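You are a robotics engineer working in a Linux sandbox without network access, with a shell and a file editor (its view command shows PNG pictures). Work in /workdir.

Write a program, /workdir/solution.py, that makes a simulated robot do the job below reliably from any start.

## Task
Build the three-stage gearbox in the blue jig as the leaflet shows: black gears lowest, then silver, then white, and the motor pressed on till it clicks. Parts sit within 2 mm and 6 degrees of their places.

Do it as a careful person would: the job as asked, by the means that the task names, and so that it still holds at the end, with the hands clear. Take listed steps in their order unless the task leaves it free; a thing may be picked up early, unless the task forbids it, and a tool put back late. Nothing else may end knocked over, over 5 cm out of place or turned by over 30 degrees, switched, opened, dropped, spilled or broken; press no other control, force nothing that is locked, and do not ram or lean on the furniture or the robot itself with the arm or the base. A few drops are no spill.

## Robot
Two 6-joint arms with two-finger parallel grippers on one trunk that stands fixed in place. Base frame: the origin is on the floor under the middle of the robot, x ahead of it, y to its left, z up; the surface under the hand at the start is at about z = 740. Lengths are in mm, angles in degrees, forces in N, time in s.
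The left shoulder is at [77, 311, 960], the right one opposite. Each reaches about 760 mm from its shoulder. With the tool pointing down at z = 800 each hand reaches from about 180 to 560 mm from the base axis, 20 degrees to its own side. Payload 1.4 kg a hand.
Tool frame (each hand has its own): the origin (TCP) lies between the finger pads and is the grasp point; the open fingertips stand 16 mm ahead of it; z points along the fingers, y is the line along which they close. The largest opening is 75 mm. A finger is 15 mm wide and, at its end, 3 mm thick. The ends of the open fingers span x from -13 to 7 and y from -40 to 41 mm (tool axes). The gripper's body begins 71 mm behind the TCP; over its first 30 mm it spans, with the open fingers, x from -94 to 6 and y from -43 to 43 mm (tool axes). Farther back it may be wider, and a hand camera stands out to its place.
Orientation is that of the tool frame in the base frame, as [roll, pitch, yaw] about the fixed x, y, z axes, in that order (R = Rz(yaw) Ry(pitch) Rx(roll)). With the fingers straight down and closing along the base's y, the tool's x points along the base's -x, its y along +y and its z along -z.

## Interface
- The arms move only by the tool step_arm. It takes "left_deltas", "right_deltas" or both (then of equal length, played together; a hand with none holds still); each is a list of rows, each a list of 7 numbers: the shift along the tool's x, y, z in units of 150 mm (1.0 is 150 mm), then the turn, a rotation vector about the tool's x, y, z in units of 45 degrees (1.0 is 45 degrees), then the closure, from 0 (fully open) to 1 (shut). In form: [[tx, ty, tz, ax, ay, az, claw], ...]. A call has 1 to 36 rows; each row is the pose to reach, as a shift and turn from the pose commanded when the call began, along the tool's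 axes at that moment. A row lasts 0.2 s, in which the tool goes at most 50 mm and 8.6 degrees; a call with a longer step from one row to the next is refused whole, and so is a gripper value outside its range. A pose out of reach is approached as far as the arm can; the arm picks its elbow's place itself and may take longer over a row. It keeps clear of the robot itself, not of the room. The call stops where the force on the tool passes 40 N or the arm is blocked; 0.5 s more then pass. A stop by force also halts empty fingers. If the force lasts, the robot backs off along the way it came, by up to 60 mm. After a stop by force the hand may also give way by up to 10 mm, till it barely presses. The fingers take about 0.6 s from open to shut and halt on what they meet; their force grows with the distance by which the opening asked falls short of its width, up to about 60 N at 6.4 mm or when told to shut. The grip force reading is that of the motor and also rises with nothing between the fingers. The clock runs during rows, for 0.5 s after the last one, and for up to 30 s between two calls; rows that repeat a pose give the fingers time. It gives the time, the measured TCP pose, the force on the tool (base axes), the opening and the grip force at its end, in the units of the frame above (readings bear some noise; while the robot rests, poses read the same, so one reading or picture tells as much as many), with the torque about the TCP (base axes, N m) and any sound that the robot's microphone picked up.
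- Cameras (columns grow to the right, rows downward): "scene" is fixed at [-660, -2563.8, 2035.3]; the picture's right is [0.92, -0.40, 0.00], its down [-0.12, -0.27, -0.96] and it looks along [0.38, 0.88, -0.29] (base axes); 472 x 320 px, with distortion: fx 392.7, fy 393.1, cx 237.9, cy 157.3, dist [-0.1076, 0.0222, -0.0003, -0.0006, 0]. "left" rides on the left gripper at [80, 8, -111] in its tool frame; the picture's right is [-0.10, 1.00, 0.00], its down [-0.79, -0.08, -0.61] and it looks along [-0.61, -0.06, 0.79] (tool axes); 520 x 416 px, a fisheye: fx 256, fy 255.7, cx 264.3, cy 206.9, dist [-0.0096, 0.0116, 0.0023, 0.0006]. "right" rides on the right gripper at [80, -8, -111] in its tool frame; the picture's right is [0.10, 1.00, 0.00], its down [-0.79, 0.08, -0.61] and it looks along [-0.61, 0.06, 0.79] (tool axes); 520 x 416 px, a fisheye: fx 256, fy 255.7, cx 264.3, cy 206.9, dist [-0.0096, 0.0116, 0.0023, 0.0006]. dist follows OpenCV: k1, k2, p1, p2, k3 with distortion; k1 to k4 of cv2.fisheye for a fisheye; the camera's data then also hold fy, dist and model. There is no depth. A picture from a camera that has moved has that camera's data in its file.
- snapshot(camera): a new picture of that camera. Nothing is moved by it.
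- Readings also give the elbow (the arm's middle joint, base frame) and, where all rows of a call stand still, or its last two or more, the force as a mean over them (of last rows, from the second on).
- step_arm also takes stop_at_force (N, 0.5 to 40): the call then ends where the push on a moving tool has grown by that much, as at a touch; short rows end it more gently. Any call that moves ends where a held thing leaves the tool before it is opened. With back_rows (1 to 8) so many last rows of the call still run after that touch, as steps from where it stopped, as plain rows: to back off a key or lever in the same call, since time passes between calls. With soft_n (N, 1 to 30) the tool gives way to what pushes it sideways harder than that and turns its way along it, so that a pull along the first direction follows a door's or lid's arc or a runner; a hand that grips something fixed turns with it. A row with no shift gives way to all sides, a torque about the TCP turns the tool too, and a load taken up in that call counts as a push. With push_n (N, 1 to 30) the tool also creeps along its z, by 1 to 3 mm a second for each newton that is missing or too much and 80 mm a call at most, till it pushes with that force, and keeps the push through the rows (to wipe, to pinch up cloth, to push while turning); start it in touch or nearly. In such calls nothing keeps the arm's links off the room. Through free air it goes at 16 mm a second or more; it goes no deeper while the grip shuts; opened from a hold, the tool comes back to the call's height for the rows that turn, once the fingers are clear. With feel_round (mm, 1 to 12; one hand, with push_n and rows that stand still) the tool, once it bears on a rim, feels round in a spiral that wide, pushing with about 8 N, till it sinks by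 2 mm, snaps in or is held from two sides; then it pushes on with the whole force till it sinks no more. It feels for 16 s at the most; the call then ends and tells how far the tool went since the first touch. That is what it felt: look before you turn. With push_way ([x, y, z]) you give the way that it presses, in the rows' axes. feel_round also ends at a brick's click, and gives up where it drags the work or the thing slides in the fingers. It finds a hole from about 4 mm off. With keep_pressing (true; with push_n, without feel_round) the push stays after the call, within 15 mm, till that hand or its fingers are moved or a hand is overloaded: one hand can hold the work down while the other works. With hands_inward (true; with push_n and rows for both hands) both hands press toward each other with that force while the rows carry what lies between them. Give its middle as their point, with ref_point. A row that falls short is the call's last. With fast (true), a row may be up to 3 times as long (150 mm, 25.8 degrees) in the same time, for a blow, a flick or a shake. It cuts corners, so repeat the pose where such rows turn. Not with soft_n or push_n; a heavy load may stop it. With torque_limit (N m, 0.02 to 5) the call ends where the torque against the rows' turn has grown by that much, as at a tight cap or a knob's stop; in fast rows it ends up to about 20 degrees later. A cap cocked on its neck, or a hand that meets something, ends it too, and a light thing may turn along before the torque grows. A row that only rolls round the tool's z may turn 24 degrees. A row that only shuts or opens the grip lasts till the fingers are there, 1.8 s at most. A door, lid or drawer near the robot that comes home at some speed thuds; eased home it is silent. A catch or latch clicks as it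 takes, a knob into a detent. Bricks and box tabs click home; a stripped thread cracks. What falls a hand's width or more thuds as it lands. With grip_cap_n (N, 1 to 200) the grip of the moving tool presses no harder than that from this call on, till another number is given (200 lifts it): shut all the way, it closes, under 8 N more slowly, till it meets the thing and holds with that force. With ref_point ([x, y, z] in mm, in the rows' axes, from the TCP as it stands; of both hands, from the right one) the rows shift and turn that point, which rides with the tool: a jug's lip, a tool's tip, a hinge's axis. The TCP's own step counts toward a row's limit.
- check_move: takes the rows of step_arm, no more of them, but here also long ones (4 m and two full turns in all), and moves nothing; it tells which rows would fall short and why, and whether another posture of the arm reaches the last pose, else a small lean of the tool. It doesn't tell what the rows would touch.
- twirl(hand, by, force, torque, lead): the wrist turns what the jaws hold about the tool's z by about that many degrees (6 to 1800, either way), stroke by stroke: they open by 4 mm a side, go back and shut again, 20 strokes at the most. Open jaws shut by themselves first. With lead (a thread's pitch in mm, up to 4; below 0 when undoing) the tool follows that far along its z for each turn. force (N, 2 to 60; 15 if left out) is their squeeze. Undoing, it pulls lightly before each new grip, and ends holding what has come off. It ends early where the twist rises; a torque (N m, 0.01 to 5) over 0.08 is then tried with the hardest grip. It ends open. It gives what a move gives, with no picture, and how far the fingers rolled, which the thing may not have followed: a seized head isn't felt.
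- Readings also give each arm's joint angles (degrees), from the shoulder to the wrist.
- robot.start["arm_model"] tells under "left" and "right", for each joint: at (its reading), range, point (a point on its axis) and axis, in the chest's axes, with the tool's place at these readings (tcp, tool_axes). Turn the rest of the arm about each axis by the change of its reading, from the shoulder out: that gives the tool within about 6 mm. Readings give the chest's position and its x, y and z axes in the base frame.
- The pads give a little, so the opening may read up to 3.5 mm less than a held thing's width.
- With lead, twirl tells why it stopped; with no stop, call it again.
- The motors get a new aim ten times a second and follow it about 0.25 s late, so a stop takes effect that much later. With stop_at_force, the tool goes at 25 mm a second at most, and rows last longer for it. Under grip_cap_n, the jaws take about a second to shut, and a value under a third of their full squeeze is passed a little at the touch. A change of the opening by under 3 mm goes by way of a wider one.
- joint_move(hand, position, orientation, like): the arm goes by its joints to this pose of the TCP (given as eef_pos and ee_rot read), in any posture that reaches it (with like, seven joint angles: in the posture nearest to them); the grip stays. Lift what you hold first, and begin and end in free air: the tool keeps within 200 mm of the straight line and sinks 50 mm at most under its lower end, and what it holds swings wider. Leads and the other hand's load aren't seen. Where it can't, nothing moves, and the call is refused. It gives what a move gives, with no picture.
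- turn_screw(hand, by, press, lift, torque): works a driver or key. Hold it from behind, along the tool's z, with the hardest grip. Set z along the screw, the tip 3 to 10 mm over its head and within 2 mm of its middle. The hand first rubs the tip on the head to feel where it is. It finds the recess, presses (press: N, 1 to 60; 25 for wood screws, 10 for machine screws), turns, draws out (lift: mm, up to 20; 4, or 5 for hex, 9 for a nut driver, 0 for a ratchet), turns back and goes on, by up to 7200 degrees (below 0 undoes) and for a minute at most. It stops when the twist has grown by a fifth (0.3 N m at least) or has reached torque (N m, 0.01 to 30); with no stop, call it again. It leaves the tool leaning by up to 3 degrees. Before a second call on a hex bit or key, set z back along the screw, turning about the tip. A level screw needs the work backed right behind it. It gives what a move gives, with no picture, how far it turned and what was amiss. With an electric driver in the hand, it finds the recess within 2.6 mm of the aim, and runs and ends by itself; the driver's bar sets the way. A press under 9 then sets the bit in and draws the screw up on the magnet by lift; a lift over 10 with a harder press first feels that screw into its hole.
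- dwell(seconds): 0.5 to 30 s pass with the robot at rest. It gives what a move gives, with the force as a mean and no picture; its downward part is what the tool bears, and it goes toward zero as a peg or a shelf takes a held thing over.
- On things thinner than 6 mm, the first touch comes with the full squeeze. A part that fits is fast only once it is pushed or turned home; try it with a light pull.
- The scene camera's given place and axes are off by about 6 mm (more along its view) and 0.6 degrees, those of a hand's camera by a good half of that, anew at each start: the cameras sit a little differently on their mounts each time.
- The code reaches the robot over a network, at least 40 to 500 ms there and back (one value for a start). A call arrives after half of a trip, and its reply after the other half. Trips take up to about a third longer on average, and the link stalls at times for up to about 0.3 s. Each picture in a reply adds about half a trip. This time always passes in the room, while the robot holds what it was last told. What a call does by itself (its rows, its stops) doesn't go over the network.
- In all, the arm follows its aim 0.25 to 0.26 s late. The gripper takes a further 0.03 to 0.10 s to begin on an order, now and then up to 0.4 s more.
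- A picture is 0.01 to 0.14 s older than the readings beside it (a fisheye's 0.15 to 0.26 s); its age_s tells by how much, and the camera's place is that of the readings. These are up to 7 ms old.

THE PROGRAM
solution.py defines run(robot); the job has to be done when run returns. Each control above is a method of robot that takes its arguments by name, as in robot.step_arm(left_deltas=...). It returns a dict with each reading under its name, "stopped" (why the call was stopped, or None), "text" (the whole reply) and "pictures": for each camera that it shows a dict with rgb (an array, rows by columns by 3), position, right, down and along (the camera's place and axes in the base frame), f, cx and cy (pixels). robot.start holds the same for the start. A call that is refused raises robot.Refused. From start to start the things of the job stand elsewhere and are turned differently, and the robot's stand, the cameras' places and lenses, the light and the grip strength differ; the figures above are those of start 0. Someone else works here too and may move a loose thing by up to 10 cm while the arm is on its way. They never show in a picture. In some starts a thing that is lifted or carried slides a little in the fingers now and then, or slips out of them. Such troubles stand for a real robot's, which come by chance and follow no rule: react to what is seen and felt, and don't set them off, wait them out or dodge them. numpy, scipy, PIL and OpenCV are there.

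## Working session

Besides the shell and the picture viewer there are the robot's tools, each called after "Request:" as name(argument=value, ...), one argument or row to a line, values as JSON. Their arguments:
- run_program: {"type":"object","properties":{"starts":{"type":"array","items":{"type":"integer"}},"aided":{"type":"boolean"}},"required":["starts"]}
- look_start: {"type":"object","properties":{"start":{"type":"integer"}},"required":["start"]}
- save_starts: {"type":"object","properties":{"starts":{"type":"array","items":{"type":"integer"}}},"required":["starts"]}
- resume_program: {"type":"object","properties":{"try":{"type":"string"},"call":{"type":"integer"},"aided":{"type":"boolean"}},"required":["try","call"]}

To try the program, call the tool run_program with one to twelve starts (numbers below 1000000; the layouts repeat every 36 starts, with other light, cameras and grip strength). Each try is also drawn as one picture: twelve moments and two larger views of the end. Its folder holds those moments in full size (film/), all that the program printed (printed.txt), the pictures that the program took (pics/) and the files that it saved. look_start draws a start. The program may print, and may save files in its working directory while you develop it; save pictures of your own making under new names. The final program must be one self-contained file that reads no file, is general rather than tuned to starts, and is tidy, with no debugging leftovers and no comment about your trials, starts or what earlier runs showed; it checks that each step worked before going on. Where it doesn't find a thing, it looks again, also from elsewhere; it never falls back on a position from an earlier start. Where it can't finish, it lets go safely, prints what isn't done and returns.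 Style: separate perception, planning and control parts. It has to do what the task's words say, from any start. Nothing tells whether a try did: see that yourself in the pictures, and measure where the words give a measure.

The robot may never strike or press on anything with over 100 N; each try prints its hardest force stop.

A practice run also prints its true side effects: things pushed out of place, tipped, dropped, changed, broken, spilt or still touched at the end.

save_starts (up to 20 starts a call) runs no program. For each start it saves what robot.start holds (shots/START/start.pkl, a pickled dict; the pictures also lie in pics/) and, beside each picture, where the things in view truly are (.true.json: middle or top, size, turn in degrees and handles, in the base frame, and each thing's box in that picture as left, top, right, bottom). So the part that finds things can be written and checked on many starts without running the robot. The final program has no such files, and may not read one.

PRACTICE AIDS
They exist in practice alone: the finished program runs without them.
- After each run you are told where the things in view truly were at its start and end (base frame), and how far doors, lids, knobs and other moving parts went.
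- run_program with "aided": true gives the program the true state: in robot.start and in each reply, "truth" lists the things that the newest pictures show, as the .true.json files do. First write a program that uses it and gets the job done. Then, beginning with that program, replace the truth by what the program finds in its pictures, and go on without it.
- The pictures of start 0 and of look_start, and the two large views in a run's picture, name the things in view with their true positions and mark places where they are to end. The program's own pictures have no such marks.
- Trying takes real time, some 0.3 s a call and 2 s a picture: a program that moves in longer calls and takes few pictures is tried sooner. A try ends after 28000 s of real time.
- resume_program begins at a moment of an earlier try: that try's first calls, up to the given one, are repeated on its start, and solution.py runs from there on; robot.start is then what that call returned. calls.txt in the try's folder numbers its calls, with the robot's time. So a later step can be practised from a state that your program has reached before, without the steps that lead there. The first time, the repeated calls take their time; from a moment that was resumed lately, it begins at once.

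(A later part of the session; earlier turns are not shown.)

```bash
cd /workdir && cat src/24_bench.py src/25_search.py
```

```text
class Table:
    """The outline of the mat, as far as it has been seen."""

    def __init__(self):
        self.corners = np.zeros((0, 2))

    def widen(self, points):
        points = np.float32(np.vstack([self.corners, points]))
        if len(points):
            self.corners = cv2.approxPolyDP(cv2.convexHull(points), 2, True)[:, 0]

    def margin(self, points):
        """How far points lie within the outline."""
        sides = np.roll(self.corners, -1, 0) - self.corners
        margins = [(points[..., :2] - corner) @ (side[::-1] * (-1, 1) / length(side)) for corner, side in zip(self.corners, sides)]
        return np.min(margins + [np.full(points.shape[:-1], np.inf)], 0)


class Bench:
    """The things that are known, kept up to date together with the arms' calibrations. A mirage
    is a part that was seen from afar but is not there."""
    UPRIGHT, TILTED, ASKEW = np.array([[6, 6, .3, .3, .3, 12], [6, 6, 1, 3, 3, 15], [6, 6, 3, 10, 10, 15]])
    LOOSE, SLID = np.array([[2, 2, 3.5, 3, 3, 3], [1, 1, 3, 6, 6, 1]])
    SLACK = np.diag([.2 ** 2] * 3 + [.05 ** 2] * 3)

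    def __init__(self):
        self.belief = Belief()
        self.things, self.mirages = [], []
        self.table, self.fallen = Table(), set()

    def add(self, thing, spread):
        self.things.append(thing)
        self.belief.reset(thing, np.diag(np.square(spread)))
        return thing

    def forget(self, thing):
        self.things.remove(thing)
        self.belief.drop(thing)

    def loosen(self, thing, spread):
        """Allows for a thing's having moved by about that twist."""
        self.belief.derive(thing, self.belief.rows((thing, np.eye(6))), np.diag(np.square(spread)))

    def lacks(self, kind):
        return sum(thing.kind is kind for thing in self.things) < kind.count

    def tilts(self, kind):
        """The tilts to reckon with: the rare ones only for a kind of which a part may have fallen."""
        return kind.tilts + kind.fallen_tilts * (kind in self.fallen)

    def loose_parts(self):
        return [thing for thing in self.things if thing.kind in PARTS and not thing.fitted and not thing.holder]

    def hiders(self, picture, thing):
        """The things that may stand between a camera and a thing, or close behind a gear."""
        way, reach = thing.middle() - picture.eye, 1.4 if thing.kind is PLANET else 1

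        def aside(other):
            to = other.middle() - picture.eye
            return length(to - way * np.clip(to @ way / (way @ way), 0, reach)) - other.kind.shape.extent

        return [other for other in self.things if other is not thing and aside(other) < thing.kind.shape.extent]

    def hidden_share(self, eye, part):
        """How much of a part other things hide from a point."""
        rays = apply(part.pose, part.kind.shape.rims) - eye
        hits = [other.kind.shape.cast(apply(inverse(other.pose), eye), rays @ other.pose[:3, :3], 0.5)[0]
                for other in self.things if other is not part]
        return np.mean(np.min(hits, 0) < 1)

    def fits_in(self, thing):
        """Whether a thing would lie on the table, and not inside another one."""
        points = apply(thing.pose, np.vstack([thing.kind.shape.rims, thing.kind.shape.middle]))
        near = [other for other in self.things if other.kind in PARTS + [JIG] and
                length(other.middle() - thing.middle()) < other.kind.shape.extent + thing.kind.shape.extent]
        return self.table.margin(thing.middle()) > 6 and all(
            other.kind.shape.distance(apply(inverse(other.pose), points)).min() > -4 for other in near)

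    def doubts(self, thing):
        return any(other.kind is thing.kind and length(other.middle() - thing.middle()) < 20 for other in self.mirages)

    def floor(self, point):
        """The height of the flat surface under a point."""
        heights = [TABLE]
        for thing in self.things:
            if thing.kind in (JIG, KIT_PLATE, TRAY):
                base = next(piece for piece in thing.kind.shape.pieces if isinstance(piece, Box))
                if base.distance(apply(inverse(thing.pose), point) * (1, 1, 0)) <= 0:
                    heights.append(TABLE + base.top)
        return max(heights)

    def floors(self, part):
        """The heights of the flat surfaces under a part."""
        reach = 0.6 * min(part.kind.shape.radius, 25)
        return {self.floor(part.middle() + way) for way in [0, *reach * turn('z', range(0, 360, 60))[:, :3, 0]]}

    def footing(self, part, spread):
        """The spread of a resting part's pose, widened where there is a step in the floor under it."""
        return np.maximum(spread, np.ptp([*self.floors(part)]) * np.array([0, 0, .6, .3, .3, 0]))

    def seen_from(self, picture, thing):
        """The rows that give a thing's twist relative to a camera."""
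        origin = thing.pose[:3, 3]
        return self.belief.rows(*thing.terms(origin), (picture.sensor, -picture.sensor.camera_jacobian(picture, origin)))

    def prior(self, picture, thing):
        return self.belief.spread(self.seen_from(picture, thing)) + self.SLACK

    def fit(self, picture, thing, spread=np.zeros(6)):
        """Fits a thing to a picture, allowing it a further spread, and learns nothing from it."""
        picture.place()
        return fit_edges(picture, thing, self.prior(picture, thing) + np.diag(np.square(spread)), self.hiders(picture, thing))

    def learn(self, picture, thing, fit):
        self.belief.update(self.seen_from(picture, thing), fit.measured, fit.noise)
        picture.place()

    def observe(self, picture, thing, lenient=False):
        """Fits a thing to a picture and, if the fit is good enough, learns from it."""
        fit = self.fit(picture, thing)
        if fit.good or lenient and fit.fair:
            self.learn(picture, thing, fit)
        return fit

    def misplacement(self, picture, part):
        """Fits a part to a picture loosely. Returns the fit, and how far it has the part's ears,
        or else its middle, from where they should be, across the line of sight."""
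        fit = self.fit(picture, part, self.LOOSE)
        marks = [(side * EAR * (part.kind.period == 180), 0, part.kind.shape.height - DOWEL_LENGTH) for side in (-1, 1)]
        rays = apply(part.pose, marks) - picture.eye
        return fit, (length(np.cross(apply(fit.pose, marks) - picture.eye, rays)) / length(rays)).max()

    def follow_grip(self, picture, part):
        """Learns from a picture how a held part lies. It is taken to have slid only if its edges clearly say so."""
        self.allow_slide(part, 0.4)
        held, slid = self.fit(picture, part), self.fit(picture, part, self.SLID)
        clear = slid.support > max(held.support * held.good - 0.05, Fit.LEAST_SUPPORT + 0.8 / np.sqrt(slid.count + 1))
        if clear and length(slid.measured[:3]) < 0.9 * part.kind.shape.radius and slid.surprise_under(self.prior(picture, part)) > 14:
            self.allow_slide(part, 3)
            self.learn(picture, part, slid)
        elif held.good:
            self.learn(picture, part, held)

    def see_fingers(self, pictures):
        """Learns the camera's mount from the open fingers, which stand out in the median of many pictures."""
        picture, sensor = copy.copy(pictures[-1]), pictures[-1].sensor
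        picture.contrast, picture.opening = np.median([other.contrast for other in pictures], 0), 10 * Gripper.WIDEST
        picture.place()
        origin = picture.tool[:3, 3]
        jacobian = sensor.tool_jacobian(picture.q, picture.play, origin) - sensor.camera_jacobian(picture, origin)
        rows = self.belief.rows((sensor, jacobian))
        fit = fit_edges(picture, Thing(Kind('fingers', Fingertips(), 0), picture.tool), self.belief.spread(rows) + self.SLACK)
        if fit.good:
            self.belief.update(rows, fit.measured, fit.noise)

    def take(self, thing, sensor):
        """The fingers have closed on a thing: they centre it and square its axis to their pads."""
        tool, origin = sensor.present_tool(), thing.pose[:3, 3]
        rows = self.belief.rows(*thing.terms(origin), (sensor, -sensor.tool_jacobian(sensor.q, sensor.play, origin)))
        rows = turned(tool).T @ rows
        rows[[1, 3, 5]] = 0
        place = inverse(tool) @ thing.pose
        axis = place[:3, 2]
        place = nudged(place, np.r_[0, -place[1, 3], 0, np.cross(axis, axis * (1, 0, 1)) / RAD])
        thing.place, thing.holder, thing.fitted = place, sensor, False
        level = np.cross((0, 1, 0), tool[2, :3])
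        noise = np.diag([.15, .15, .15, .5, 1, .5]) ** 2
        noise[:3, :3] += np.outer(level, level)
        noise[3:, 3:] += 4 ** 2 * np.outer(axis, axis)
        self.belief.derive(thing, rows, noise)

    def allow_slide(self, part, distance):
        """Allows for a held part's having slid up or down by about a distance, and swung about the pads."""
        up = part.holder.present_tool()[2, :3]
        noise = np.diag([.3, .05, .3, .15, 3, .15]) ** 2
        noise[:3, :3] += np.outer(up, up)
        self.belief.derive(part, self.belief.rows((part, np.eye(6))), noise * distance ** 2)

    def touch_floor(self, part, sensor):
        """The fingertips rest on the floor on which a part stands."""
        corner = Gripper.lowest(sensor.present_tool())
        rows = self.belief.rows(*part.terms(part.pose[:3, 3]), (sensor, -sensor.tool_jacobian(sensor.q, sensor.play, corner)))
        self.belief.update(rows[2:3], np.clip([corner[2] - part.pose[2, 3]], -5, 5), np.eye(1) * 0.3 ** 2)

    def touch(self, part, base, height):
        """A held part has come to rest near a height, which rises and falls with that of its base."""
        origin = part.pose[:3, 3]
        rows = self.belief.rows(*part.terms(origin)) - self.belief.rows(*base.terms(origin))
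        if abs(height - origin[2]) < 7:
            self.belief.update(rows[2:3], np.clip([height - origin[2]], -3, 3), np.eye(1) * 0.6 ** 2)

    def put(self, thing, base, offset, spread):
        """A thing lies at an offset from another one, give or take the spread."""
        thing.place, thing.holder, thing.fitted = base.pose @ offset, None, True
        self.belief.derive(thing, self.belief.rows(*base.terms(thing.place[:3, 3])), np.diag(np.square(spread)))


def attitudes(kind, tilts):
    """The ways in which a kind of thing can stand upright or at some tilts, as rotations."""
    upright = [turn('z', yaw) for yaw in kind.yaws(15 if kind.period == 180 else 360)]
    return upright + [turn('z', way) @ turn('y', tilt) @ turn('z', yaw) for tilt in tilts
                      for way in range(90, 270 if tilt == 90 else 450, 30) for yaw in kind.yaws(45 if kind.period == 180 else 360)]


@dataclass(eq=False)
class Guess:
    """A thing that may lie in a picture, its gain in all pictures, and its gain for each pixel."""
    thing: Thing
    sight: Sight
    gain: float = 0.0
    density: float = 0.0
    rivals: list = None

    @property
    def upright(self):
        return tilt_of(self.thing.pose) < 5


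class Finder:
    """Finds things in pictures by trying their shapes on the colours that nothing else explains."""
    LEAST_DENSITY, SURE_SUPPORT, TILT_DOUBT = 0.7, 0.62, 0.9
    ANY_TILT = range(15, 91, 15)

    def __init__(self, bench, pictures):
        self.bench, self.sights = bench, [Sight(picture) for picture in pictures]
        bench.table.widen(np.vstack([sight.mat_points() for sight in self.sights]))
        for sight in self.sights:
            sight.keep_within(bench.table)
        loose = bench.loose_parts()
        for thing in bench.things:
            if thing not in loose:
                self.explain(thing)
        for part in loose:
            if self.gone(part):
                bench.forget(part)
        for part in bench.loose_parts():
            self.explain(part)

    def explain(self, thing):
        for sight in self.sights:
            sight.explain(thing)

    def gone(self, part):
        """Whether a part is missing from a place that is in plain view."""
        gain = covered = 0
        for sight in self.sights:
            picture = sight.picture
            if length(part.middle() - picture.eye) < 300 and picture.shows(apply(part.pose, part.kind.shape.rims), 5).all():
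                match = sight.match(part, int(8 / picture.pixel_size(part.middle())))
                gain, covered = gain + match[0], covered + match[1]
        return covered > 60 and gain < 0.1 * covered

    def rested(self, kind, attitude, picture, pixel):
        """A thing that rests in an attitude with its middle at a pixel."""
        middle = apply(attitude, kind.shape.middle)
        above = middle[2] - apply(attitude, kind.shape.rims)[:, 2].min()
        point = picture.at_height(pixel, TABLE + 3 + above)
        point = picture.at_height(pixel, self.bench.floor(point) + above)
        return Thing(kind, shift(*(point - middle)) @ attitude)

    def guesses(self, kinds):
        """Lays each kind upright on each patch, and keeps one guess of a kind for each place."""
        materials = {piece.material for kind in kinds for piece in kind.shape.pieces} - {'mirror'}
        options = []
        for sight in self.sights:
            for pixel, area, span in sight.blobs(materials):
                scale = sight.picture.pixel_size(sight.picture.at_height(pixel, TABLE + 15))
                for kind in kinds:
                    if area * scale ** 2 > 0.7 * min(kind.shape.radius, 45) ** 2:
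                        gain, covered, middle = sight.match(self.rested(kind, np.eye(4), sight.picture, pixel), span // 2 + 2)
                        if gain > 0.1 * covered > 0:
                            options.append(Guess(self.rested(kind, np.eye(4), sight.picture, middle), sight, gain))
        kept = []
        for guess in sorted(options, key=lambda option: -option.gain):
            thing = guess.thing
            if not any(other.thing.kind is thing.kind and length(other.thing.middle() - thing.middle()) < 10 for other in kept):
                kept.append(guess)
        return kept

    def weigh(self, guess):
        gain, covered = np.sum([sight.match(guess.thing, 2)[:2] for sight in self.sights], 0)
        guess.gain, guess.density = gain, gain / (covered + 10)

    def try_attitudes(self, guess, choices):
        """The guess in the attitude that fits best, with the next best ones as its rivals."""
        kind, picture = guess.thing.kind, guess.sight.picture
        pixel = picture.project(guess.thing.middle())
        slack = int(0.3 * kind.shape.radius / picture.pixel_size(guess.thing.middle())) + 1
        options = []
        for attitude in choices:
            gain, _, middle = guess.sight.match(self.rested(kind, attitude, picture, pixel), slack)
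            options.append(Guess(self.rested(kind, attitude, picture, middle), guess.sight, gain))
        options.sort(key=lambda option: -option.gain)
        options = [o for o in options if o.upright][:2] + [o for o in options if not o.upright][:4]
        for option in options:
            self.weigh(option)
            option.rivals = options
        return max(options, key=lambda option: option.gain * (1 if option.upright else self.TILT_DOUBT))

    def find(self, kinds):
        """Adds the things of those kinds that are seen and not yet known, the surest first. Returns their guesses."""
        kinds = [kind for kind in kinds if self.bench.lacks(kind)]
        guesses, found = self.guesses(kinds) if kinds else [], []
        for guess in guesses:
            self.weigh(guess)
        while guesses:
            guess = max(guesses, key=lambda option: option.gain)
            guesses.remove(guess)
            kind = guess.thing.kind
            if not self.bench.lacks(kind) or not self.bench.fits_in(guess.thing) or self.bench.doubts(guess.thing):
                continue
            if not guess.rivals:
                guesses.append(self.try_attitudes(guess, attitudes(kind, self.bench.tilts(kind))))
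            elif guess.density > self.LEAST_DENSITY and (kind is not PLANET or self.outlined(guess)):
                self.adopt(guess.thing, Bench.UPRIGHT if guess.upright else Bench.ASKEW)
                found.append(guess)
                for other in guesses:
                    if length(other.thing.middle() - guess.thing.middle()) < 100:
                        self.weigh(other)
        return found

    def outlined(self, guess):
        """Whether a guess has sharp edges, which a shadow lacks."""
        prior, others = np.diag([1.5, 1.5, 1, 1, 1, 1]) ** 2, self.bench.hiders(guess.sight.picture, guess.thing)
        return any(fit_edges(guess.sight.picture, rival.thing, prior, others).support > 0.6 for rival in guess.rivals)

    def adopt(self, thing, spread):
        thing.shade = np.median(np.concatenate([sight.shades(thing) for sight in self.sights] + [[0]]))
        self.bench.add(thing, self.bench.footing(thing, spread))
        self.explain(thing)

    def find_parts(self):
        return self.find(LARGE_PARTS) + self.find(SMALL_PARTS)

    def find_near(self, former):
        """Adds the part that lies close to where one was, if there is one. Its edges decide how it
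        lies, though for a round part they tell that only from above."""
        kind, point, sight, picture = former.kind, former.middle(), self.sights[0], self.sights[0].picture
        things = [self.rested(kind, np.eye(4), picture, picture.project(point))] + [former] * int(former.toppled())
        pixel = max((sight.match(thing, int(18 / picture.pixel_size(point))) for thing in things), key=lambda match: match[0])[2]
        rounds, options = [(attitudes(kind, self.bench.tilts(kind)), Bench.TILTED)], []
        if kind.period:
            rounds += [(attitudes(kind, tilts), Bench.ASKEW) for tilts in (self.ANY_TILT, kind.fallen_tilts) if tilts]
        elif (picture.eye - point)[2] < 0.9 * length(picture.eye - point):
            rounds = [([turn('z', heading(former.pose[:3, 2])) @ turn('y', 90) if former.toppled() else np.eye(4)], Bench.TILTED)]
        for choices, spread in rounds:
            guess = self.try_attitudes(Guess(self.rested(kind, np.eye(4), picture, pixel), sight), choices)
            rivals = [rival for rival in guess.rivals if rival.gain > 0.8 * guess.gain and rival.density > self.LEAST_DENSITY / 2]
            options += [self.sharpen(variant, Bench.UPRIGHT if rival.upright else spread)
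                        for rival in rivals for variant in self.on_each_floor(rival)]
            if any(option[0] > self.SURE_SUPPORT for option in options):
                break
        else:
            if kind.period:
                options.append(self.sharpen(Guess(Thing(kind, former.pose), sight), Bench.TILTED))
        support, part, spread = max(options, key=lambda option: option[0], default=(0, None, None))
        if support and self.bench.fits_in(part):
            self.adopt(part, spread)
            fit = self.bench.observe(picture, part, part.dark)
            if fit.fair if part.dark else fit.good:
                return part
            self.bench.forget(part)
        return None

    def on_each_floor(self, guess):
        """The guess, moved along its line of sight onto each level of floor that is near."""
        thing, middle = guess.thing, guess.thing.middle()
        ray, foot = middle - guess.sight.picture.eye, apply(thing.pose, thing.kind.shape.rims)[:, 2].min()
        floors = self.bench.floors(thing) if guess.upright else [self.bench.floor(middle)]
        for floor in sorted(floors, key=lambda floor: abs(floor - foot)):
            yield replace(guess, thing=Thing(thing.kind, shift(*ray * (floor - foot) / ray[2]) @ thing.pose))

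    def sharpen(self, guess, spread):
        """Turns a guess's ears or pins onto the picture. Returns how well its edges fit, the part and
        the spread. Where the colours are in doubt, only a sure fit counts."""
        bench, picture = self.bench, guess.sight.picture
        part = bench.add(guess.thing, bench.footing(guess.thing, spread))
        fit = bench.fit(picture, part)
        if part.kind.period:
            found = Thing(part.kind, fit.pose)
            yaw = pin_yaw(picture, found) if part.kind.period == 120 else ear_yaw(picture, found, bench.hiders(picture, part))
            part.place = fit.pose @ turn('z', yaw)
            fit = bench.fit(picture, part)
        bench.forget(part)
        support = fit.support * (guess.density > self.LEAST_DENSITY or fit.support > self.SURE_SUPPORT)
        rests = abs(apply(fit.pose, part.kind.shape.rims)[:, 2].min() - bench.floor(part.middle())) < 7
        return support * (1 if guess.upright else self.TILT_DOUBT * rests * (tilt_of(fit.pose) > 6)), part, spread

    def find_flat(self, kind, material, half_sizes, yaws, offset=0.0):
        """Finds a large thing by the rectangle of its colour on the table, offset along its x."""
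        cell, low = 5, np.array([100, -900])
        grid = np.dstack([*np.mgrid[low[0]:1100:cell, low[1]:900:cell], np.full((1000 // cell, 1800 // cell), TABLE + 3)])
        total, weight = np.zeros(grid.shape[:2]), np.full(grid.shape[:2], 0.3)
        for sight in self.sights:
            pixels = np.float32(sight.picture.project(grid))
            total += cv2.remap(sight.gain(material) / Sight.MOST_GAIN, pixels, None, cv2.INTER_NEAREST)
            weight += cv2.remap(np.float32(sight.open), pixels, None, cv2.INTER_NEAREST)
        reach = int(length(half_sizes) / cell) + 8
        around = np.dstack(np.mgrid[-reach:reach + 1, -reach:reach + 1]) * cell
        options = []
        for yaw in yaws:
            beyond = (abs(around @ turn('z', yaw)[:2, :2]) - half_sizes).max(2)
            pattern = np.float32(np.where(beyond < 0, 1, -1) * (abs(beyond) < 24))
            scores = cv2.filter2D(np.float32(total / weight), -1, pattern, borderType=cv2.BORDER_CONSTANT) / abs(pattern).sum()
            options.append((scores.max(), yaw, low + cell * np.array(np.unravel_index(scores.argmax(), scores.shape))))
        score, yaw, point = max(options, key=lambda option: option[0])
        if score > 0.2:
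            thing = self.bench.add(Thing(kind, shift(*point, TABLE) @ turn('z', yaw) @ shift(-offset)), [5, 5, .3, .03, .03, 2])
            for sight in sorted(self.sights, key=lambda sight: length(sight.picture.eye - thing.middle()))[:3]:
                if kind is not LEAFLET:
                    self.bench.observe(sight.picture, thing)
            self.explain(thing)

    def find_fixtures(self, jig):
        """Finds what stands about besides the parts. The kit plate lies square to the jig."""
        yaw = heading(jig.pose[:3, 0])
        for kind, *description in ((KIT_PLATE, 'cream', (137, 101), yaw + np.arange(-4, 5, 2)),
                                   (TRAY, 'blue', (100, 80), range(0, 180, 3)),
                                   (LEAFLET, 'paper', (70, 210), range(-30, 31, 2), -26)):
            if self.bench.lacks(kind):
                self.find_flat(kind, *description)
```

```bash
cd /workdir && cat src/31_planner.py src/30_space.py
```

```text
@dataclass
class Plan:
    """Which arm takes a part, and the tool's pose in the part's frame. With a relay the part is
    to be set down at that pose for a better grip; with a stroke it is only raked along by that shift."""
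    cost: float
    arm: object
    grasp: np.ndarray
    relay: np.ndarray = None
    stroke: np.ndarray = None


class Planner:
    """Rates hand poses by reach, posture and clearance, and chooses grasps and routes by that."""
    ANGLES, PITCHES = np.arange(0, 360, 10), np.array([-24, -17, -10, 0, 8, 15, 22, 29, 36, 42, 47, 50, 53, 62, 75, 90])
    PICK_GAP, RELEASE_GAP = 14, 8
    LAST_RESORT, OUT_OF_QUESTION = 100, 150

    def __init__(self, bench, arms):
        self.bench, self.arms, self.failed = bench, arms, []
        self.grasps = {kind: grasp_pose(*np.meshgrid(self.ANGLES, self.PITCHES), kind.grip_height) for kind in PARTS}
        self.fouling = {kind: self.fouls(kind) for kind in PARTS}

    def fouls(self, kind):
        """The cost of each grasp for coming near the part itself elsewhere than at the pads."""
        grasps = shift(z=TABLE + 100) @ self.grasps[kind]
        balls = placed(hand_balls(kind.width + 8), grasps.reshape(-1, 4, 4))
        gap = clearance(balls, [Thing(kind, shift(z=TABLE + 100))], 4).reshape(grasps.shape[:2])
        return np.where(gap > 1.5, (4 - gap) ** 2 / 2, np.inf)

    def obstacles(self, but=None):
        return [thing for thing in self.bench.things if thing is not but and not thing.holder] + [Thing(STAND, np.eye(4))]

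    def posture_costs(self, tools, precise, only=None):
        """The cost of tool poses for each arm. Fitting a part wants a bent elbow and a steep view."""
        costs = []
        for arm in [only] if only else self.arms:
            foot = inverse(arm.sensor.foot())
            q, above = arm.chain.solve(foot @ tools), arm.chain.solve(foot @ shift(z=45) @ tools)
            margin = np.minimum(arm.chain.margin(q), arm.chain.margin(above))
            lean = 180 - tilt_of(tools)
            cost = (q[..., 4] / 30) ** 2 + (q[..., 5] / 65) ** 2 + (np.maximum(22 - margin, 0) / 5) ** 2
            cost += (np.maximum(lean - 38, 0) / 8) ** 2 + (np.maximum(34 - q[..., 2], 0) / 4) ** 2
            cost += (np.arcsin(tools[..., 2, 1].clip(-1, 1)) / RAD / 12) ** 2
            if precise:
                cost += ((lean - 10) / 11) ** 2 + (np.maximum(48 - q[..., 2], 0) / 8) ** 2
            costs.append(np.where(margin > 4, cost, np.inf))
        return np.array(costs)

    def costs(self, tools, part, opening, precise=False, only=None):
        """The cost of tool poses for each arm, with the fingers that far open and the camera's view of them free."""
        costs = self.posture_costs(tools, precise, only)
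        worth = costs.min(0) < min(costs.min() + 90, self.OUT_OF_QUESTION)
        crowding = np.full(worth.shape, np.inf)
        if worth.any():
            tools, obstacles, hand = tools[worth], self.obstacles(part), hand_balls(min(opening, Gripper.WIDEST))
            gap = clearance(placed(np.vstack([hand, sweep_balls(part.kind.width, opening)]), tools), obstacles, 2)
            padded = placed(hand, shift(z=4) @ tools)
            padded[..., 3] += np.clip(4.5 + 0.3 * (Gripper.TIP - hand[:, 2]), 3, 11)
            crowding[worth] = (6 * np.maximum(1 - gap, 0) ** 2 + (clearance(padded, obstacles, 0) / 2.5) ** 2
                               - 2 * clearance(placed(SIGHT_LINE, shift(z=10) @ tools), obstacles, 0)
                               + np.maximum(8 - stand_clearance(tools), 0) ** 2 / 4)
        return costs + crowding

    def discredit(self, tools):
        """The cost of tool poses for being like grasps that have failed."""
        return sum(4 * (length((tools - failed)[..., :3, 3]) < 20) * np.exp(-(length((tools - failed)[..., :3, 0]) / 0.3) ** 2)
                   for failed in self.failed)

    @staticmethod
    def best_turn(kind, costs):
        """For each grasp angle, the least cost over the turns that leave the part looking the same."""
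        return np.min([np.roll(costs, -k, -1) for k in range(0, 36, int(kind.period) // 10 or 1)], 0)

    def plan(self, part, goal, handicaps, relays, wary):
        """The best way to take a part to a goal pose. Each arm has a handicap, and each relay so far
        makes another dearer. A wary plan rakes a small part nearer rather than take it at full stretch."""
        kind, grasps = part.kind, self.grasps[part.kind]
        pick = self.costs(part.pose @ grasps, part, kind.width + self.PICK_GAP) + self.fouling[kind]
        pick += (handicaps - handicaps.min())[:, None, None] + self.discredit(part.pose @ grasps)
        fit = self.best_turn(kind, self.costs(shift(z=3) @ goal @ grasps, part, kind.width + self.RELEASE_GAP, True) + self.fouling[kind])
        plans = [self.cheapest(kind, pick + fit)]
        detour = (12 if kind in (SPINDLE, MOTOR) else 6) * (1 + 2 * relays)
        if plans[0].cost > pick.min() + fit.min() + detour:
            plans += self.relays(part, pick, fit, detour)
        if tilt_of(part.pose) > 10 and not min(plan.cost for plan in plans) < pick.min() + 40:
            plans += self.hauls(part, pick, fit, 4 * detour)
        best = min(plans, key=lambda plan: plan.cost)
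        if wary and kind in SMALL_PARTS and best.arm.chain.solve(part.pose @ best.grasp)[2] < Arm.EASY_BEND:
            best.cost = self.OUT_OF_QUESTION - 1
        if not best.cost < self.LAST_RESORT:
            best = min([best] + [self.rake(part, arm) for arm in self.arms], key=lambda plan: plan.cost)
        if not best.cost < self.OUT_OF_QUESTION:
            raise Setback(f'no grasp reaches the {kind.name}')
        return best

    def cheapest(self, kind, costs, relay=None):
        arm, pitch, angle = np.unravel_index(costs.argmin(), costs.shape)
        return Plan(costs.min(), self.arms[arm], self.grasps[kind][pitch, angle], relay)

    def free_spots(self, part):
        """Places on the bare mat with room for a part."""
        spots = np.dstack(np.mgrid[260:680:40, -400:401:40]).reshape(-1, 2)
        balls = np.c_[spots, np.full(len(spots), TABLE + 10), np.zeros(len(spots))]
        room = np.min([other.kind.shape.distance(apply(inverse(other.pose), balls[:, :3] - (0, 0, 8)))
                       for other in self.obstacles(part)], 0)
        return spots[np.minimum(room, self.bench.table.margin(spots) - 30) > part.kind.shape.radius + 22]

    def relays(self, part, pick, fit, detour):
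        """Plans that set the part down where another grasp, or the other arm, can take over."""
        kind, grasps = part.kind, self.grasps[part.kind]
        rolled = (np.arange(36)[:, None] + np.arange(36)) % 36

        def plan_for(spot, there):
            there = there[..., rolled].transpose(2, 0, 1, 3)
            totals = (there + pick).min((1, 2, 3)) + (there + fit).min((1, 2, 3))
            yaw = totals.argmin()
            plan = self.cheapest(kind, there[yaw] + pick, spot @ turn('z', self.ANGLES[yaw]))
            plan.cost = totals[yaw] + detour
            return plan

        spots = [shift(*spot, TABLE) for spot in self.free_spots(part)]
        spots.sort(key=lambda spot: plan_for(spot, self.posture_costs(spot @ grasps, False)).cost)
        return [plan_for(spot, self.costs(spot @ grasps, part, kind.width + self.PICK_GAP)) for spot in spots[:6]]

    def hauls(self, part, pick, fit, detour):
        """Plans that take a toppled part, as it lies, to where it can be taken up better."""
        kind, grasps = part.kind, self.grasps[part.kind]
        lying = shift(*-part.middle()[:2], -self.bench.floor(part.middle()) + TABLE) @ part.pose

        def plan_for(pose, there):
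            plan = self.cheapest(kind, there + pick, pose)
            plan.cost += (there + fit).min() + detour
            return plan

        spots = sorted(self.free_spots(part), key=lambda spot: min(length(spot - arm.chain.base[:2]) for arm in self.arms))
        poses = [shift(*spot) @ turn('z', yaw) @ lying for spot in spots[:60:6] for yaw in self.ANGLES[::3]]
        poses.sort(key=lambda pose: plan_for(pose, self.posture_costs(pose @ grasps, False) + self.fouling[kind]).cost)
        return [plan_for(pose, self.costs(pose @ grasps, part, kind.width + self.PICK_GAP)) for pose in poses[:8]]

    def rake(self, part, arm):
        """The plan that hooks shut fingers over a part's top edge, to draw it nearer or onto its foot."""
        outward = part.middle() - arm.chain.base
        way = turn('z', heading(-part.pose[:3, 2] if tilt_of(part.pose) > 10 else -outward))[:3, 0]
        rims = apply(part.pose, part.kind.shape.rims)
        hook = rims[np.argmax(rims[:, 2] - 0.3 * rims @ way)] - 2 * way
        pitches, rolls = np.meshgrid(range(0, 76, 3), range(-90, 91, 15))
        tools = shift(*hook) @ turn('z', heading(outward)) @ turn('y', 180 - pitches) @ turn('z', rolls) @ shift(*-Gripper.CORNER)
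        costs = self.costs(tools, part, 0, only=arm)[0] + self.posture_costs(shift(*45 * way) @ tools, False, arm)[0] / 4
        best = np.unravel_index(costs.argmin(), costs.shape)
        return Plan(self.LAST_RESORT + costs[best] / 4, arm, inverse(part.pose) @ tools[best], stroke=45 * way)

    def best_pose(self, arm, part, poses, precise):
        """Of some poses for a held part, the one that suits its arm best."""
        costs = self.costs(poses @ inverse(part.place), part, part.kind.width + self.RELEASE_GAP, precise, arm)
        if not costs.min() < self.OUT_OF_QUESTION:
            raise Setback(f'the {part.kind.name} lies badly in the hand')
        return poses[costs.argmin()]

    def spare_pose(self, arm, part):
        """A place on the mat where a held part can be set down."""
        poses = shift(*self.free_spots(part).T, TABLE + 12)[:, None] @ turn('z', self.ANGLES[::2])
        poses = poses.reshape(-1, 4, 4)
        poses = poses[self.posture_costs(poses @ inverse(part.place), False, arm)[0].argsort()[:200]]
        return shift(z=-12) @ self.best_pose(arm, part, poses, False)

    def view(self, arm, point, distance, roll=0, pitch=10, off_axis=10):
        """A posture whose camera sees a point from a distance, at an angle off the tool's axis."""
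        for lean in range(pitch, pitch + 45, 5):
            tool = turn('z', heading(point - arm.chain.base)) @ turn('y', 180 - lean) @ turn('z', -roll)
            seen = arm.sensor.mount[:3, 3] + distance * turn('y', -off_axis)[:3, 2]
            tool = shift(*point) @ tool @ shift(*-seen)
            q = arm.chain.solve(tool)
            if arm.chain.margin(q) > 8 and tool[2, 3] > TABLE + 110 and self.gaps(arm, [q, q])[0].min() > 25:
                return q
        return None

    def clear_view(self, arm, part):
        """A posture with a view of a part from above, or from a side if something is in the way."""
        views = [self.view(arm, part.middle(), 230, roll, 5, 22 if roll else 5) for roll in (0, 50, -50, 90, -90)]
        return min((q for q in views if q is not None), default=None, key=lambda q: max(
            0.1, self.bench.hidden_share((arm.chain.tool(q) @ arm.sensor.mount)[:3, 3], part)))

    def gaps(self, arm, postures):
        """The clearance of an arm and its load along a joint path, and the tool's travel along it."""
        true = [arm.sensor.true_angles(q) for q in postures]
        path = np.vstack([np.linspace(a, b, int(3 * arm.rows_needed(a, b)) + 2) for a, b in zip(true, true[1:])])
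        tools = arm.sensor.foot() @ arm.chain.tool(path)
        balls = [hand_balls(round(max(arm.opening, arm.asked_opening)))]
        for part in self.bench.things:
            if part.holder is arm.sensor:
                balls.append(np.pad(apply(part.place, part.kind.shape.rims[::2]), ((0, 0), (0, 1))))
        obstacles = self.obstacles()
        gaps = np.min([clearance(placed(np.vstack(balls), tools), obstacles), stand_clearance(tools) + 15,
                       clearance(arm_balls(arm.chain, path), obstacles)], 0)
        return gaps, np.r_[0, np.cumsum(length(np.diff(tools[:, :3, 3], axis=0)))]

    def route(self, arm, goal):
        """Joint waypoints to a posture that keep clear of everything; the ends may lie close to things."""
        ends = arm.chain.tool(np.array([arm.q, goal]))
        routes = [[]] + [[arm.chain.solve(arm.raised(end, ends[:, 2, 3].max() + lift - end[2, 3], back)) for end in ends]
                         for lift, back in ((0, 0), (30, 0), (60, 0), (100, 0), (60, 60), (140, 30), (120, 110), (200, 60))]
        options = []
        for waypoints in routes:
            waypoints = [*map(arm.chain.within, waypoints), goal]
            gaps, travel = self.gaps(arm, [arm.q] + waypoints)
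            wanted = np.minimum(np.minimum(gaps[0] + 0.2 * travel, gaps[-1] + 0.2 * (travel[-1] - travel)) - 2, 26)
            options.append((np.max(wanted - gaps), waypoints))
            if options[-1][0] <= 0:
                break
        lack, waypoints = min(options, key=lambda option: option[0])
        if lack > 18:
            raise Setback('there is no clear way for the arm')
        return waypoints


# ================================================================ planning

SIGHT_LINE = np.linspace((70, 0, -92, 4), (22, 0, 0, 8), 8)


@functools.lru_cache(None)
def hand_balls(opening):
    """The hand as balls in the tool frame: rows of x, y, z and radius."""
    balls = []
    for z in (15.5, 12.5, 9, 5, 0, -6, -13, -21, -30, -40):
        far, thick = max(-3 - 1.2 * (Gripper.TIP - z), -66), 3 + 0.42 * (Gripper.TIP - z)
        radius = min(0.5 + 0.15 * (Gripper.TIP - z), thick / 2)
        for x in np.linspace(far + radius, 7 - radius, int((7 - far) / (2.5 + 1.3 * radius)) + 2):
            for y in {radius, thick - radius}:
                balls += [(x, side * (opening / 2 + y), z, radius) for side in (-1, 1)]
    half = max(45, opening / 2 + 42)
    balls += [(x, y, z, 14) for x in (-85, -60, -35, -8) for y in np.linspace(14 - half, half - 14, 6) for z in (-54, -80)]
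    balls += [(-44, 0, z, 42) for z in (-110, -140, -170)]
    return np.array(balls + [(82, y, -115, 16) for y in (-8, 8)] + [(x, 0, -125, 14) for x in (15, 40, 60)])


def sweep_balls(width, opening):
    """The room that the fingertips pass through as they close on a part."""
    ways = np.arange(width / 2 + 1.5, opening / 2, 2.5)
    return np.reshape([(1.5, y, z, 1.5) for y in (*ways, *-ways) for z in (14.5, 11, 7.5)], (-1, 4))


def arm_balls(chain, q):
    """The links from the shoulder to the wrist as balls in the base frame, for many postures."""
    frames = chain.frames(q)
    joints = [f[..., :3, 3] for f in frames[1:5]]
    centres = [a + (b - a) * t for a, b in zip(joints, joints[1:]) for t in (0, .25, .5, .75)] + [joints[-1]]
    centres = np.stack(centres, -2)
    return np.concatenate([centres, np.full(centres.shape[:-1] + (1,), 48.0)], -1)


def placed(balls, poses):
    """Balls moved by each of many poses."""
    centres = balls[:, :3] @ poses[:, :3, :3].transpose(0, 2, 1) + poses[:, None, :3, 3]
    return np.concatenate([centres, np.broadcast_to(balls[:, 3:], centres.shape[:2] + (1,))], -1)


def clearance(balls, things, limit=30.0):
    """The least distance of each set of balls from the table and the things, up to a limit."""
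    flat = balls.reshape(-1, 4)
    gap = np.minimum(flat[:, 2] - flat[:, 3] - TABLE, limit)
    low, high = flat[:, :3].min(0) - flat[:, 3].max() - limit, flat[:, :3].max(0) + flat[:, 3].max() + limit
    for thing in things:
        shape, pose = thing.kind.shape, thing.pose
        rims = apply(pose, shape.rims)
        if (rims.max(0) > low).all() and (rims.min(0) < high).all():
            outside = np.maximum(rims.min(0) - flat[:, :3], flat[:, :3] - rims.max(0))
            near = np.maximum(np.maximum(outside[:, 0], outside[:, 1]), outside[:, 2]) - flat[:, 3] < gap
            gap[near] = np.minimum(gap[near], shape.distance(apply(inverse(pose), flat[near, :3])) - flat[near, 3])
    return gap.reshape(balls.shape[:-1]).min(-1)


def stand_clearance(tools):
    """The hand's distance from the robot's stand. The robot itself reckons with wide open fingers."""
    balls = placed(hand_balls(Gripper.WIDEST), tools)
    return (STAND.shape.distance(balls[..., :3]) - balls[..., 3]).min(-1)


def hand_pose(chain, azimuth, radius, z, pitch, roll=0.0):
    """A tool pose in the arm's own polar terms; pitch leans the fingers outward."""
    return shift(*chain.base[:2]) @ turn('z', azimuth) @ shift(radius, 0, z) @ turn('y', 180 - pitch) @ turn('z', -roll)


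def grasp_pose(angle, pitch, lowest):
    """The tool's pose in a part's frame: closing level across its axis, the fingertips reaching
    down to lowest. At the flattest pitch that the table allows they stay short, for more reach."""
    pitch = np.asarray(pitch, float)
    beside = np.interp(pitch, (0, 50, 53, 62, 90), (4.5, 0, 3, -1, -3.6))
    raised = 10 * np.sin(np.maximum(-pitch, 0) * RAD)
    return turn('z', angle) @ shift(-beside, 0, lowest + raised) @ turn('y', 180 - pitch) @ shift(*-Gripper.CORNER)
```

```bash
cd /workdir && ls runs | tail -14 && sed -n 562,700p runs/033_start125/trace.txt | cut -c1-190 | grep -v "^ *plan" | head -120
```

```text
033_start127
033_start128
c024_start1
c024_start14
c024_start20
c024_start4
c025_start0
c025_start1
c025_start14
c025_start18
c025_start20
c025_start3
c025_start4
c025_start7
 746      see hover planet 0.00/inf BAD
 746      see hover carrier 0.58/4  [477.   47.9 819.6] yaw 2.6 tilt 0.2 TRUE pl [475.0, 49.0] z820 yaw -88 tilt 0
 746      held planet 0.80/7 0.84 SLID [ 0.3 -0.1  2.4 -1.2 -2.7  0. ] [470.3  60.8 851.6] yaw 124.4 tilt 3.3 TRUE wh [474.0, 60.0] z844 yaw 122 tilt 4
 752      settle 0.81 in 6 [-1.02  0.07 -4.03  2.23  1.95 -1.76] [ 0.78 -0.32  1.87  2.87  0.77 -3.18]
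 753     dip 7.1 -> 3.5 [ 0.24  0.16 -8.09  2.89  0.89 -3.2 ] lack 0.01
 755     press 5 [-0.23 -0.3  -8.01  2.74  0.96 -3.26] False
 756    hover 9.5 [0. 0.] 0 q [-30.  27.  92.  26.  -1.  -7.]
 759      settle 0.65 in 3 [ 0.77 -0.21 -4.54  2.66  0.65 -3.25] [-0.49  0.69 -2.46  1.31  1.57  1.15]
 761      see hover jig 0.86/2 
 761      see hover silver ring 0.68/2 
 761      see hover planet 0.00/inf BAD
 761      see hover carrier 0.56/9  [475.8  48.7 819.5] yaw 1.6 tilt 0.2 TRUE pl [473.0, 50.0] z820 yaw -83 tilt 0
 761      held planet 0.56/2 0.81 SLID [-0.3  0.1 -2.5  0.8  1.5 -0. ] [469.5  59.4 847.8] yaw 121.4 tilt 0.9 TRUE wh [475.0, 58.0] z842 yaw 119 tilt 3
 764      settle 0.35 in 3 [-1.15  2.34 -0.28  0.67  0.07  0.17] [ 0.05  0.21  0.77 -0.1  -0.15  0.85]
 765     dip 8.2 -> 6.7 [ 0.36 -0.14 -5.89 -0.29 -0.43  0.82] lack 0.01
 767      settle 0.78 in 2 [ 0.98 -0.2  -1.57 -0.43 -0.49 -0.87] [ 0.51 -0.1  -1.88 -0.64 -0.24 -0.41]
 768     dip 3.7 -> 0.5 [-0.13 -0.51 -5.63 -0.56 -0.26  1.24] lack 0.01
 769     grip 21.0 -> 21.0 [463.01  65.22 849.78]
 772      see has_gone_home jig 0.88/2 
 772      see has_gone_home silver ring 0.79/2 
 772      see has_gone_home planet 0.79/7 
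 772      see has_gone_home carrier 0.55/2  [474.1  48.9 819.5] yaw 1.6 tilt 0.2 TRUE pl [472.0, 50.0] z820 yaw -81 tilt 0
 772      see has_gone_home planet 0.57/1 
 772    SEAT planet 0.85/4.4 [ 3.04 -1.77  2.92 -0.02  2.85 -0.07] [466.   62.5 834.1] yaw 121.4 tilt 0.2 TRUE wh [472.0, 60.0] z834 yaw 118 tilt 0
 775      see has_gone_home jig 0.91/3 
 775      see has_gone_home silver ring 0.75/5 
 775      see has_gone_home planet 0.67/3 
 775      see has_gone_home carrier 0.61/19  [474.7  48.3 819.5] yaw 2.4 tilt 0.2 TRUE pl [472.0, 50.0] z820 yaw -81 tilt 0
 775      see has_gone_home planet 0.45/1 BAD
 775    SEAT planet 0.78/7.0 [ 2.96 -4.    6.57 -1.35  2.2  -0.02] [466.3  62.1 834. ] yaw 122.4 tilt 0.2 TRUE wh [472.0, 60.0] z834 yaw 118 tilt 0
 778      see has_gone_home jig 0.90/4 
 778      see has_gone_home silver ring 0.85/1 
 778      see has_gone_home planet 0.60/4 
 778      see has_gone_home carrier 0.66/2  [474.7  48.3 819.5] yaw 2.6 tilt 0.1 TRUE pl [472.0, 50.0] z820 yaw -81 tilt 0
 778      see has_gone_home planet 0.48/2 
 778    SEAT planet 0.75/7.0 [ 5.66 -3.8   1.01 -0.96  4.18  0.  ] [466.6  62.1 833.9] yaw 122.5 tilt 0.1 TRUE wh [472.0, 60.0] z834 yaw 118 tilt 0
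 778  PRINT The white planet 2 has not gone home.
 778   plan planet 0.87 [469.   60.7 837. ] yaw 121.3 tilt 3.0 left pitch 12 cost 0.7  
 781      see inspect planet 0.81/1  [470.3  60.  839.9] yaw 121.3 tilt 4.3 TRUE wh [472.0, 60.0] z834 yaw 118 tilt 0
 781   plan planet 0.87 [470.3  60.  839.9] yaw 121.3 tilt 4.3 left pitch 12 cost 1.0  
 784      see inspect planet 0.86/1  [470.   61.6 841. ] yaw 121.3 tilt 3.4 TRUE wh [472.0, 60.0] z834 yaw 118 tilt 0
 784   plan planet 0.87 [470.   61.6 841. ] yaw 121.3 tilt 3.4 left pitch 12 cost 0.8  
 785      settle 1.06 in 0 [-0.09 -1.11  2.99 -0.24 -0.34 -0.12] [-0.09 -1.11  2.99 -0.24 -0.34 -0.12]
 787      see pick planet 0.67/3  [470.   61.  840.2] yaw 121.3 tilt 2.1 TRUE wh [472.0, 60.0] z834 yaw 118 tilt 0
 788      settle 0.67 in 1 [-0.82 -1.73  0.06 -0.27 -1.38 -0.13] [ 0.23 -0.48  0.19  0.34 -1.83 -0.05]
 789     dip 7.8 -> 10.0  lack -0.07
 790     grip 8.5 -> 13.3 [469.28  63.27 856.46]
 790     take planet tips -0.3
 794      see insert jig 0.81/2 
 794      see insert silver ring 0.77/4 
 794      see insert planet 0.00/inf BAD
 794      see insert carrier 0.61/3  [474.5  48.4 819.5] yaw 2.4 tilt 0.1 TRUE pl [472.0, 50.0] z820 yaw -80 tilt 0
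 794      held planet 0.94/3 0.94  [-1.2  0.6 -0.6 -0.6 -1.2  0. ] [465.7  63.3 852.4] yaw 122.7 tilt 1.1 TRUE wh [468.0, 64.0] z847 yaw 103 tilt 2
 794    hover 9.5 [0. 0.] 0 q [-29.  46.  50.  72.   1.  -2.]
 798      settle 0.36 in 3 [-0.61 -0.83 -1.41  0.18 -0.09 -0.24] [-0.49  0.26 -1.74  0.95 -0.39 -2.11]
 800      see hover jig 0.90/7 
 800      see hover silver ring 0.76/2 
 800      see hover planet 0.00/inf BAD
 800      see hover carrier 0.63/2  [474.5  48.4 819.5] yaw 2.4 tilt 0.1 TRUE pl [472.0, 50.0] z820 yaw -80 tilt 0
 800      held planet 0.89/1 0.95  [-0.  -0.  -0.2 -0.3 -0.5 -0. ] [466.8  60.1 849. ] yaw 124.4 tilt 1.5 TRUE wh [469.0, 60.0] z844 yaw 105 tilt 2
 802      settle 0.32 in 2 [ 0.04  1.3  -1.51  1.28  0.14 -2.04] [-0.37  0.13 -1.49  1.13  0.18 -1.19]
 803     dip 10.4 -> 7.0 [-1.98  0.91 -7.92  1.13  0.33 -1.16] lack -0.07
 805     press 5 [-1.84  0.62 -4.42  0.94  0.1  -1.17] False
 806      settle 0.26 in 1 [ 0.25  0.98 -0.04  0.84  0.03 -3.65] [-0.13  0.1  -0.44  0.64  0.15 -2.35]
 807     grip 21.0 -> 21.0 [467.78  62.51 856.15]
 810      see has_gone_home jig 0.87/1 
 810      see has_gone_home silver ring 0.82/2 
 810      see has_gone_home planet 0.74/12 
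 810      see has_gone_home carrier 0.66/5  [473.1  48.7 819.5] yaw 5.8 tilt 0.2 TRUE pl [471.0, 50.0] z820 yaw -78 tilt 0
 810      see has_gone_home planet 0.38/7 BAD
 810    SEAT planet 0.83/6.2 [ 3.87  0.85  5.25  1.62  4.67 -0.22] [463.8  61.7 834. ] yaw 125.8 tilt 0.2 TRUE wh [470.0, 62.0] z834 yaw 103 tilt 0
 813      see has_gone_home jig 0.92/1 
 813      see has_gone_home silver ring 0.87/2 
 813      see has_gone_home planet 0.57/3 
 813      see has_gone_home carrier 0.51/12  [473.5  48.4 819.5] yaw 6.1 tilt 0.1 TRUE pl [471.0, 50.0] z820 yaw -78 tilt 0
 813      see has_gone_home planet 0.45/7 BAD
 813    SEAT planet 0.74/6.2 [ 3.98 -1.54  5.04 -3.07  1.82 -0.07] [464.1  61.3 834. ] yaw 126.1 tilt 0.1 TRUE wh [470.0, 62.0] z834 yaw 103 tilt 0
 816      see has_gone_home jig 0.90/3 
 816      see has_gone_home silver ring 0.80/2 
 816      see has_gone_home planet 0.62/9 
 816      see has_gone_home carrier 0.60/2  [473.6  48.4 819.5] yaw 6.0 tilt 0.1 TRUE pl [471.0, 50.0] z820 yaw -78 tilt 0
 816      see has_gone_home planet 0.39/1 BAD
 816    SEAT planet 0.90/7.3 [ 7.31 -0.78  1.06  1.81 -1.55 -0.14] [464.2  61.3 834. ] yaw 126.0 tilt 0.1 TRUE wh [470.0, 62.0] z834 yaw 103 tilt 0
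 816  PRINT The white planet 2 has not gone home.
 816   plan planet 0.87 [471.5  60.6 835.1] yaw 125.9 tilt 2.4 left pitch 15 cost 2.7  
 819      see inspect planet 0.68/2  [471.   61.3 838.5] yaw 125.9 tilt 3.0 TRUE wh [470.0, 62.0] z834 yaw 103 tilt 0
 819   plan planet 0.87 [471.   61.3 838.5] yaw 125.9 tilt 3.0 left pitch 16 cost 0.7  
 822      see inspect planet 0.78/3  [468.6  62.8 840.5] yaw 125.9 tilt 1.7 TRUE wh [470.0, 62.0] z834 yaw 103 tilt 0
 822   plan planet 0.87 [468.6  62.8 840.5] yaw 125.9 tilt 1.7 left pitch 16 cost 0.7  
 823      settle 0.51 in 0 [-0.24 -0.42  0.74 -0.15 -0.28 -0.18] [-0.24 -0.42  0.74 -0.15 -0.28 -0.18]
 825      see pick planet 0.83/3  [468.8  62.8 839.4] yaw 125.9 tilt 1.6 TRUE wh [470.0, 62.0] z834 yaw 103 tilt 0
 825      settle 0.44 in 0 [-0.36  0.16 -2.51 -0.96  0.16 -0.17] [-0.36  0.16 -2.51 -0.96  0.16 -0.17]
 826     dip 10.5 -> 8.6  lack -0.01
 827     grip 8.5 -> 8.3 [466.87  63.7  859.52]
 828     grip 29.0 -> 29.4 [466.76  63.33 859.61]
 828  PRINT The white planet 2 is tried again: the fingers did not close on it.
 828  RECOVER {'regrip': True} False
 829     grip 29.0 -> 29.4 [466.86  63.59 859.61]
 833      see has_gone_home jig 0.89/3 
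 833      see has_gone_home silver ring 0.79/5 
 833      see has_gone_home planet 0.62/3 
 833      see has_gone_home carrier 0.57/4  [473.8  48.1 819.5] yaw 6.1 tilt 0.1 TRUE pl [472.0, 51.0] z820 yaw -84 tilt 0
 833      see has_gone_home planet 0.39/2 BAD
 833    SEAT planet 0.83/7.7 [ 5.47  1.13  5.84  1.52  2.08 -0.1 ] [464.4  61.1 834. ] yaw 126.1 tilt 0.1 TRUE wh [472.0, 62.0] z834 yaw 97 tilt 0
 836      see has_gone_home jig 0.93/3 
 836      see has_gone_home silver ring 0.74/7 
 836      see has_gone_home planet 0.67/5 
 836      see has_gone_home carrier 0.63/8  [474.   48.2 819.5] yaw 6.0 tilt 0.1 TRUE pl [472.0, 51.0] z820 yaw -84 tilt 0
 836      see has_gone_home planet 0.41/1 BAD
 836    SEAT planet 0.78/7.1 [ 4.45 -0.98  6.05 -0.81  2.98 -0.04] [464.7  61.1 834. ] yaw 126.0 tilt 0.1 TRUE wh [472.0, 62.0] z834 yaw 97 tilt 0
 839      see has_gone_home jig 0.89/2 
 839      see has_gone_home silver ring 0.81/1 
 839      see has_gone_home planet 0.70/1 
 839      see has_gone_home carrier 0.55/5  [474.2  48.2 819.5] yaw 5.8 tilt 0.1 TRUE pl [472.0, 51.0] z820 yaw -84 tilt 0
 839      see has_gone_home planet 0.40/2 BAD
 839    SEAT planet 0.65/8.2 [ 7.63  0.85  4.24  0.58  1.46 -0.13] [464.8  61.2 834. ] yaw 125.8 tilt 0.1 TRUE wh [472.0, 62.0] z834 yaw 97 tilt 0
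 839  PRINT The white planet 2 has not gone home.
 839   plan planet 0.87 [469.9  62.2 839.8] yaw 126.0 tilt 2.7 right pitch 27 cost 3.7  
 843      see inspect planet 0.84/1  [469.8  60.3 836.2] yaw 126.0 tilt 2.6 TRUE wh [472.0, 62.0] z834 yaw 97 tilt 0
 843   plan planet 0.87 [469.8  60.3 836.2] yaw 126.0 tilt 2.6 right pitch 27 cost 4.0  
```

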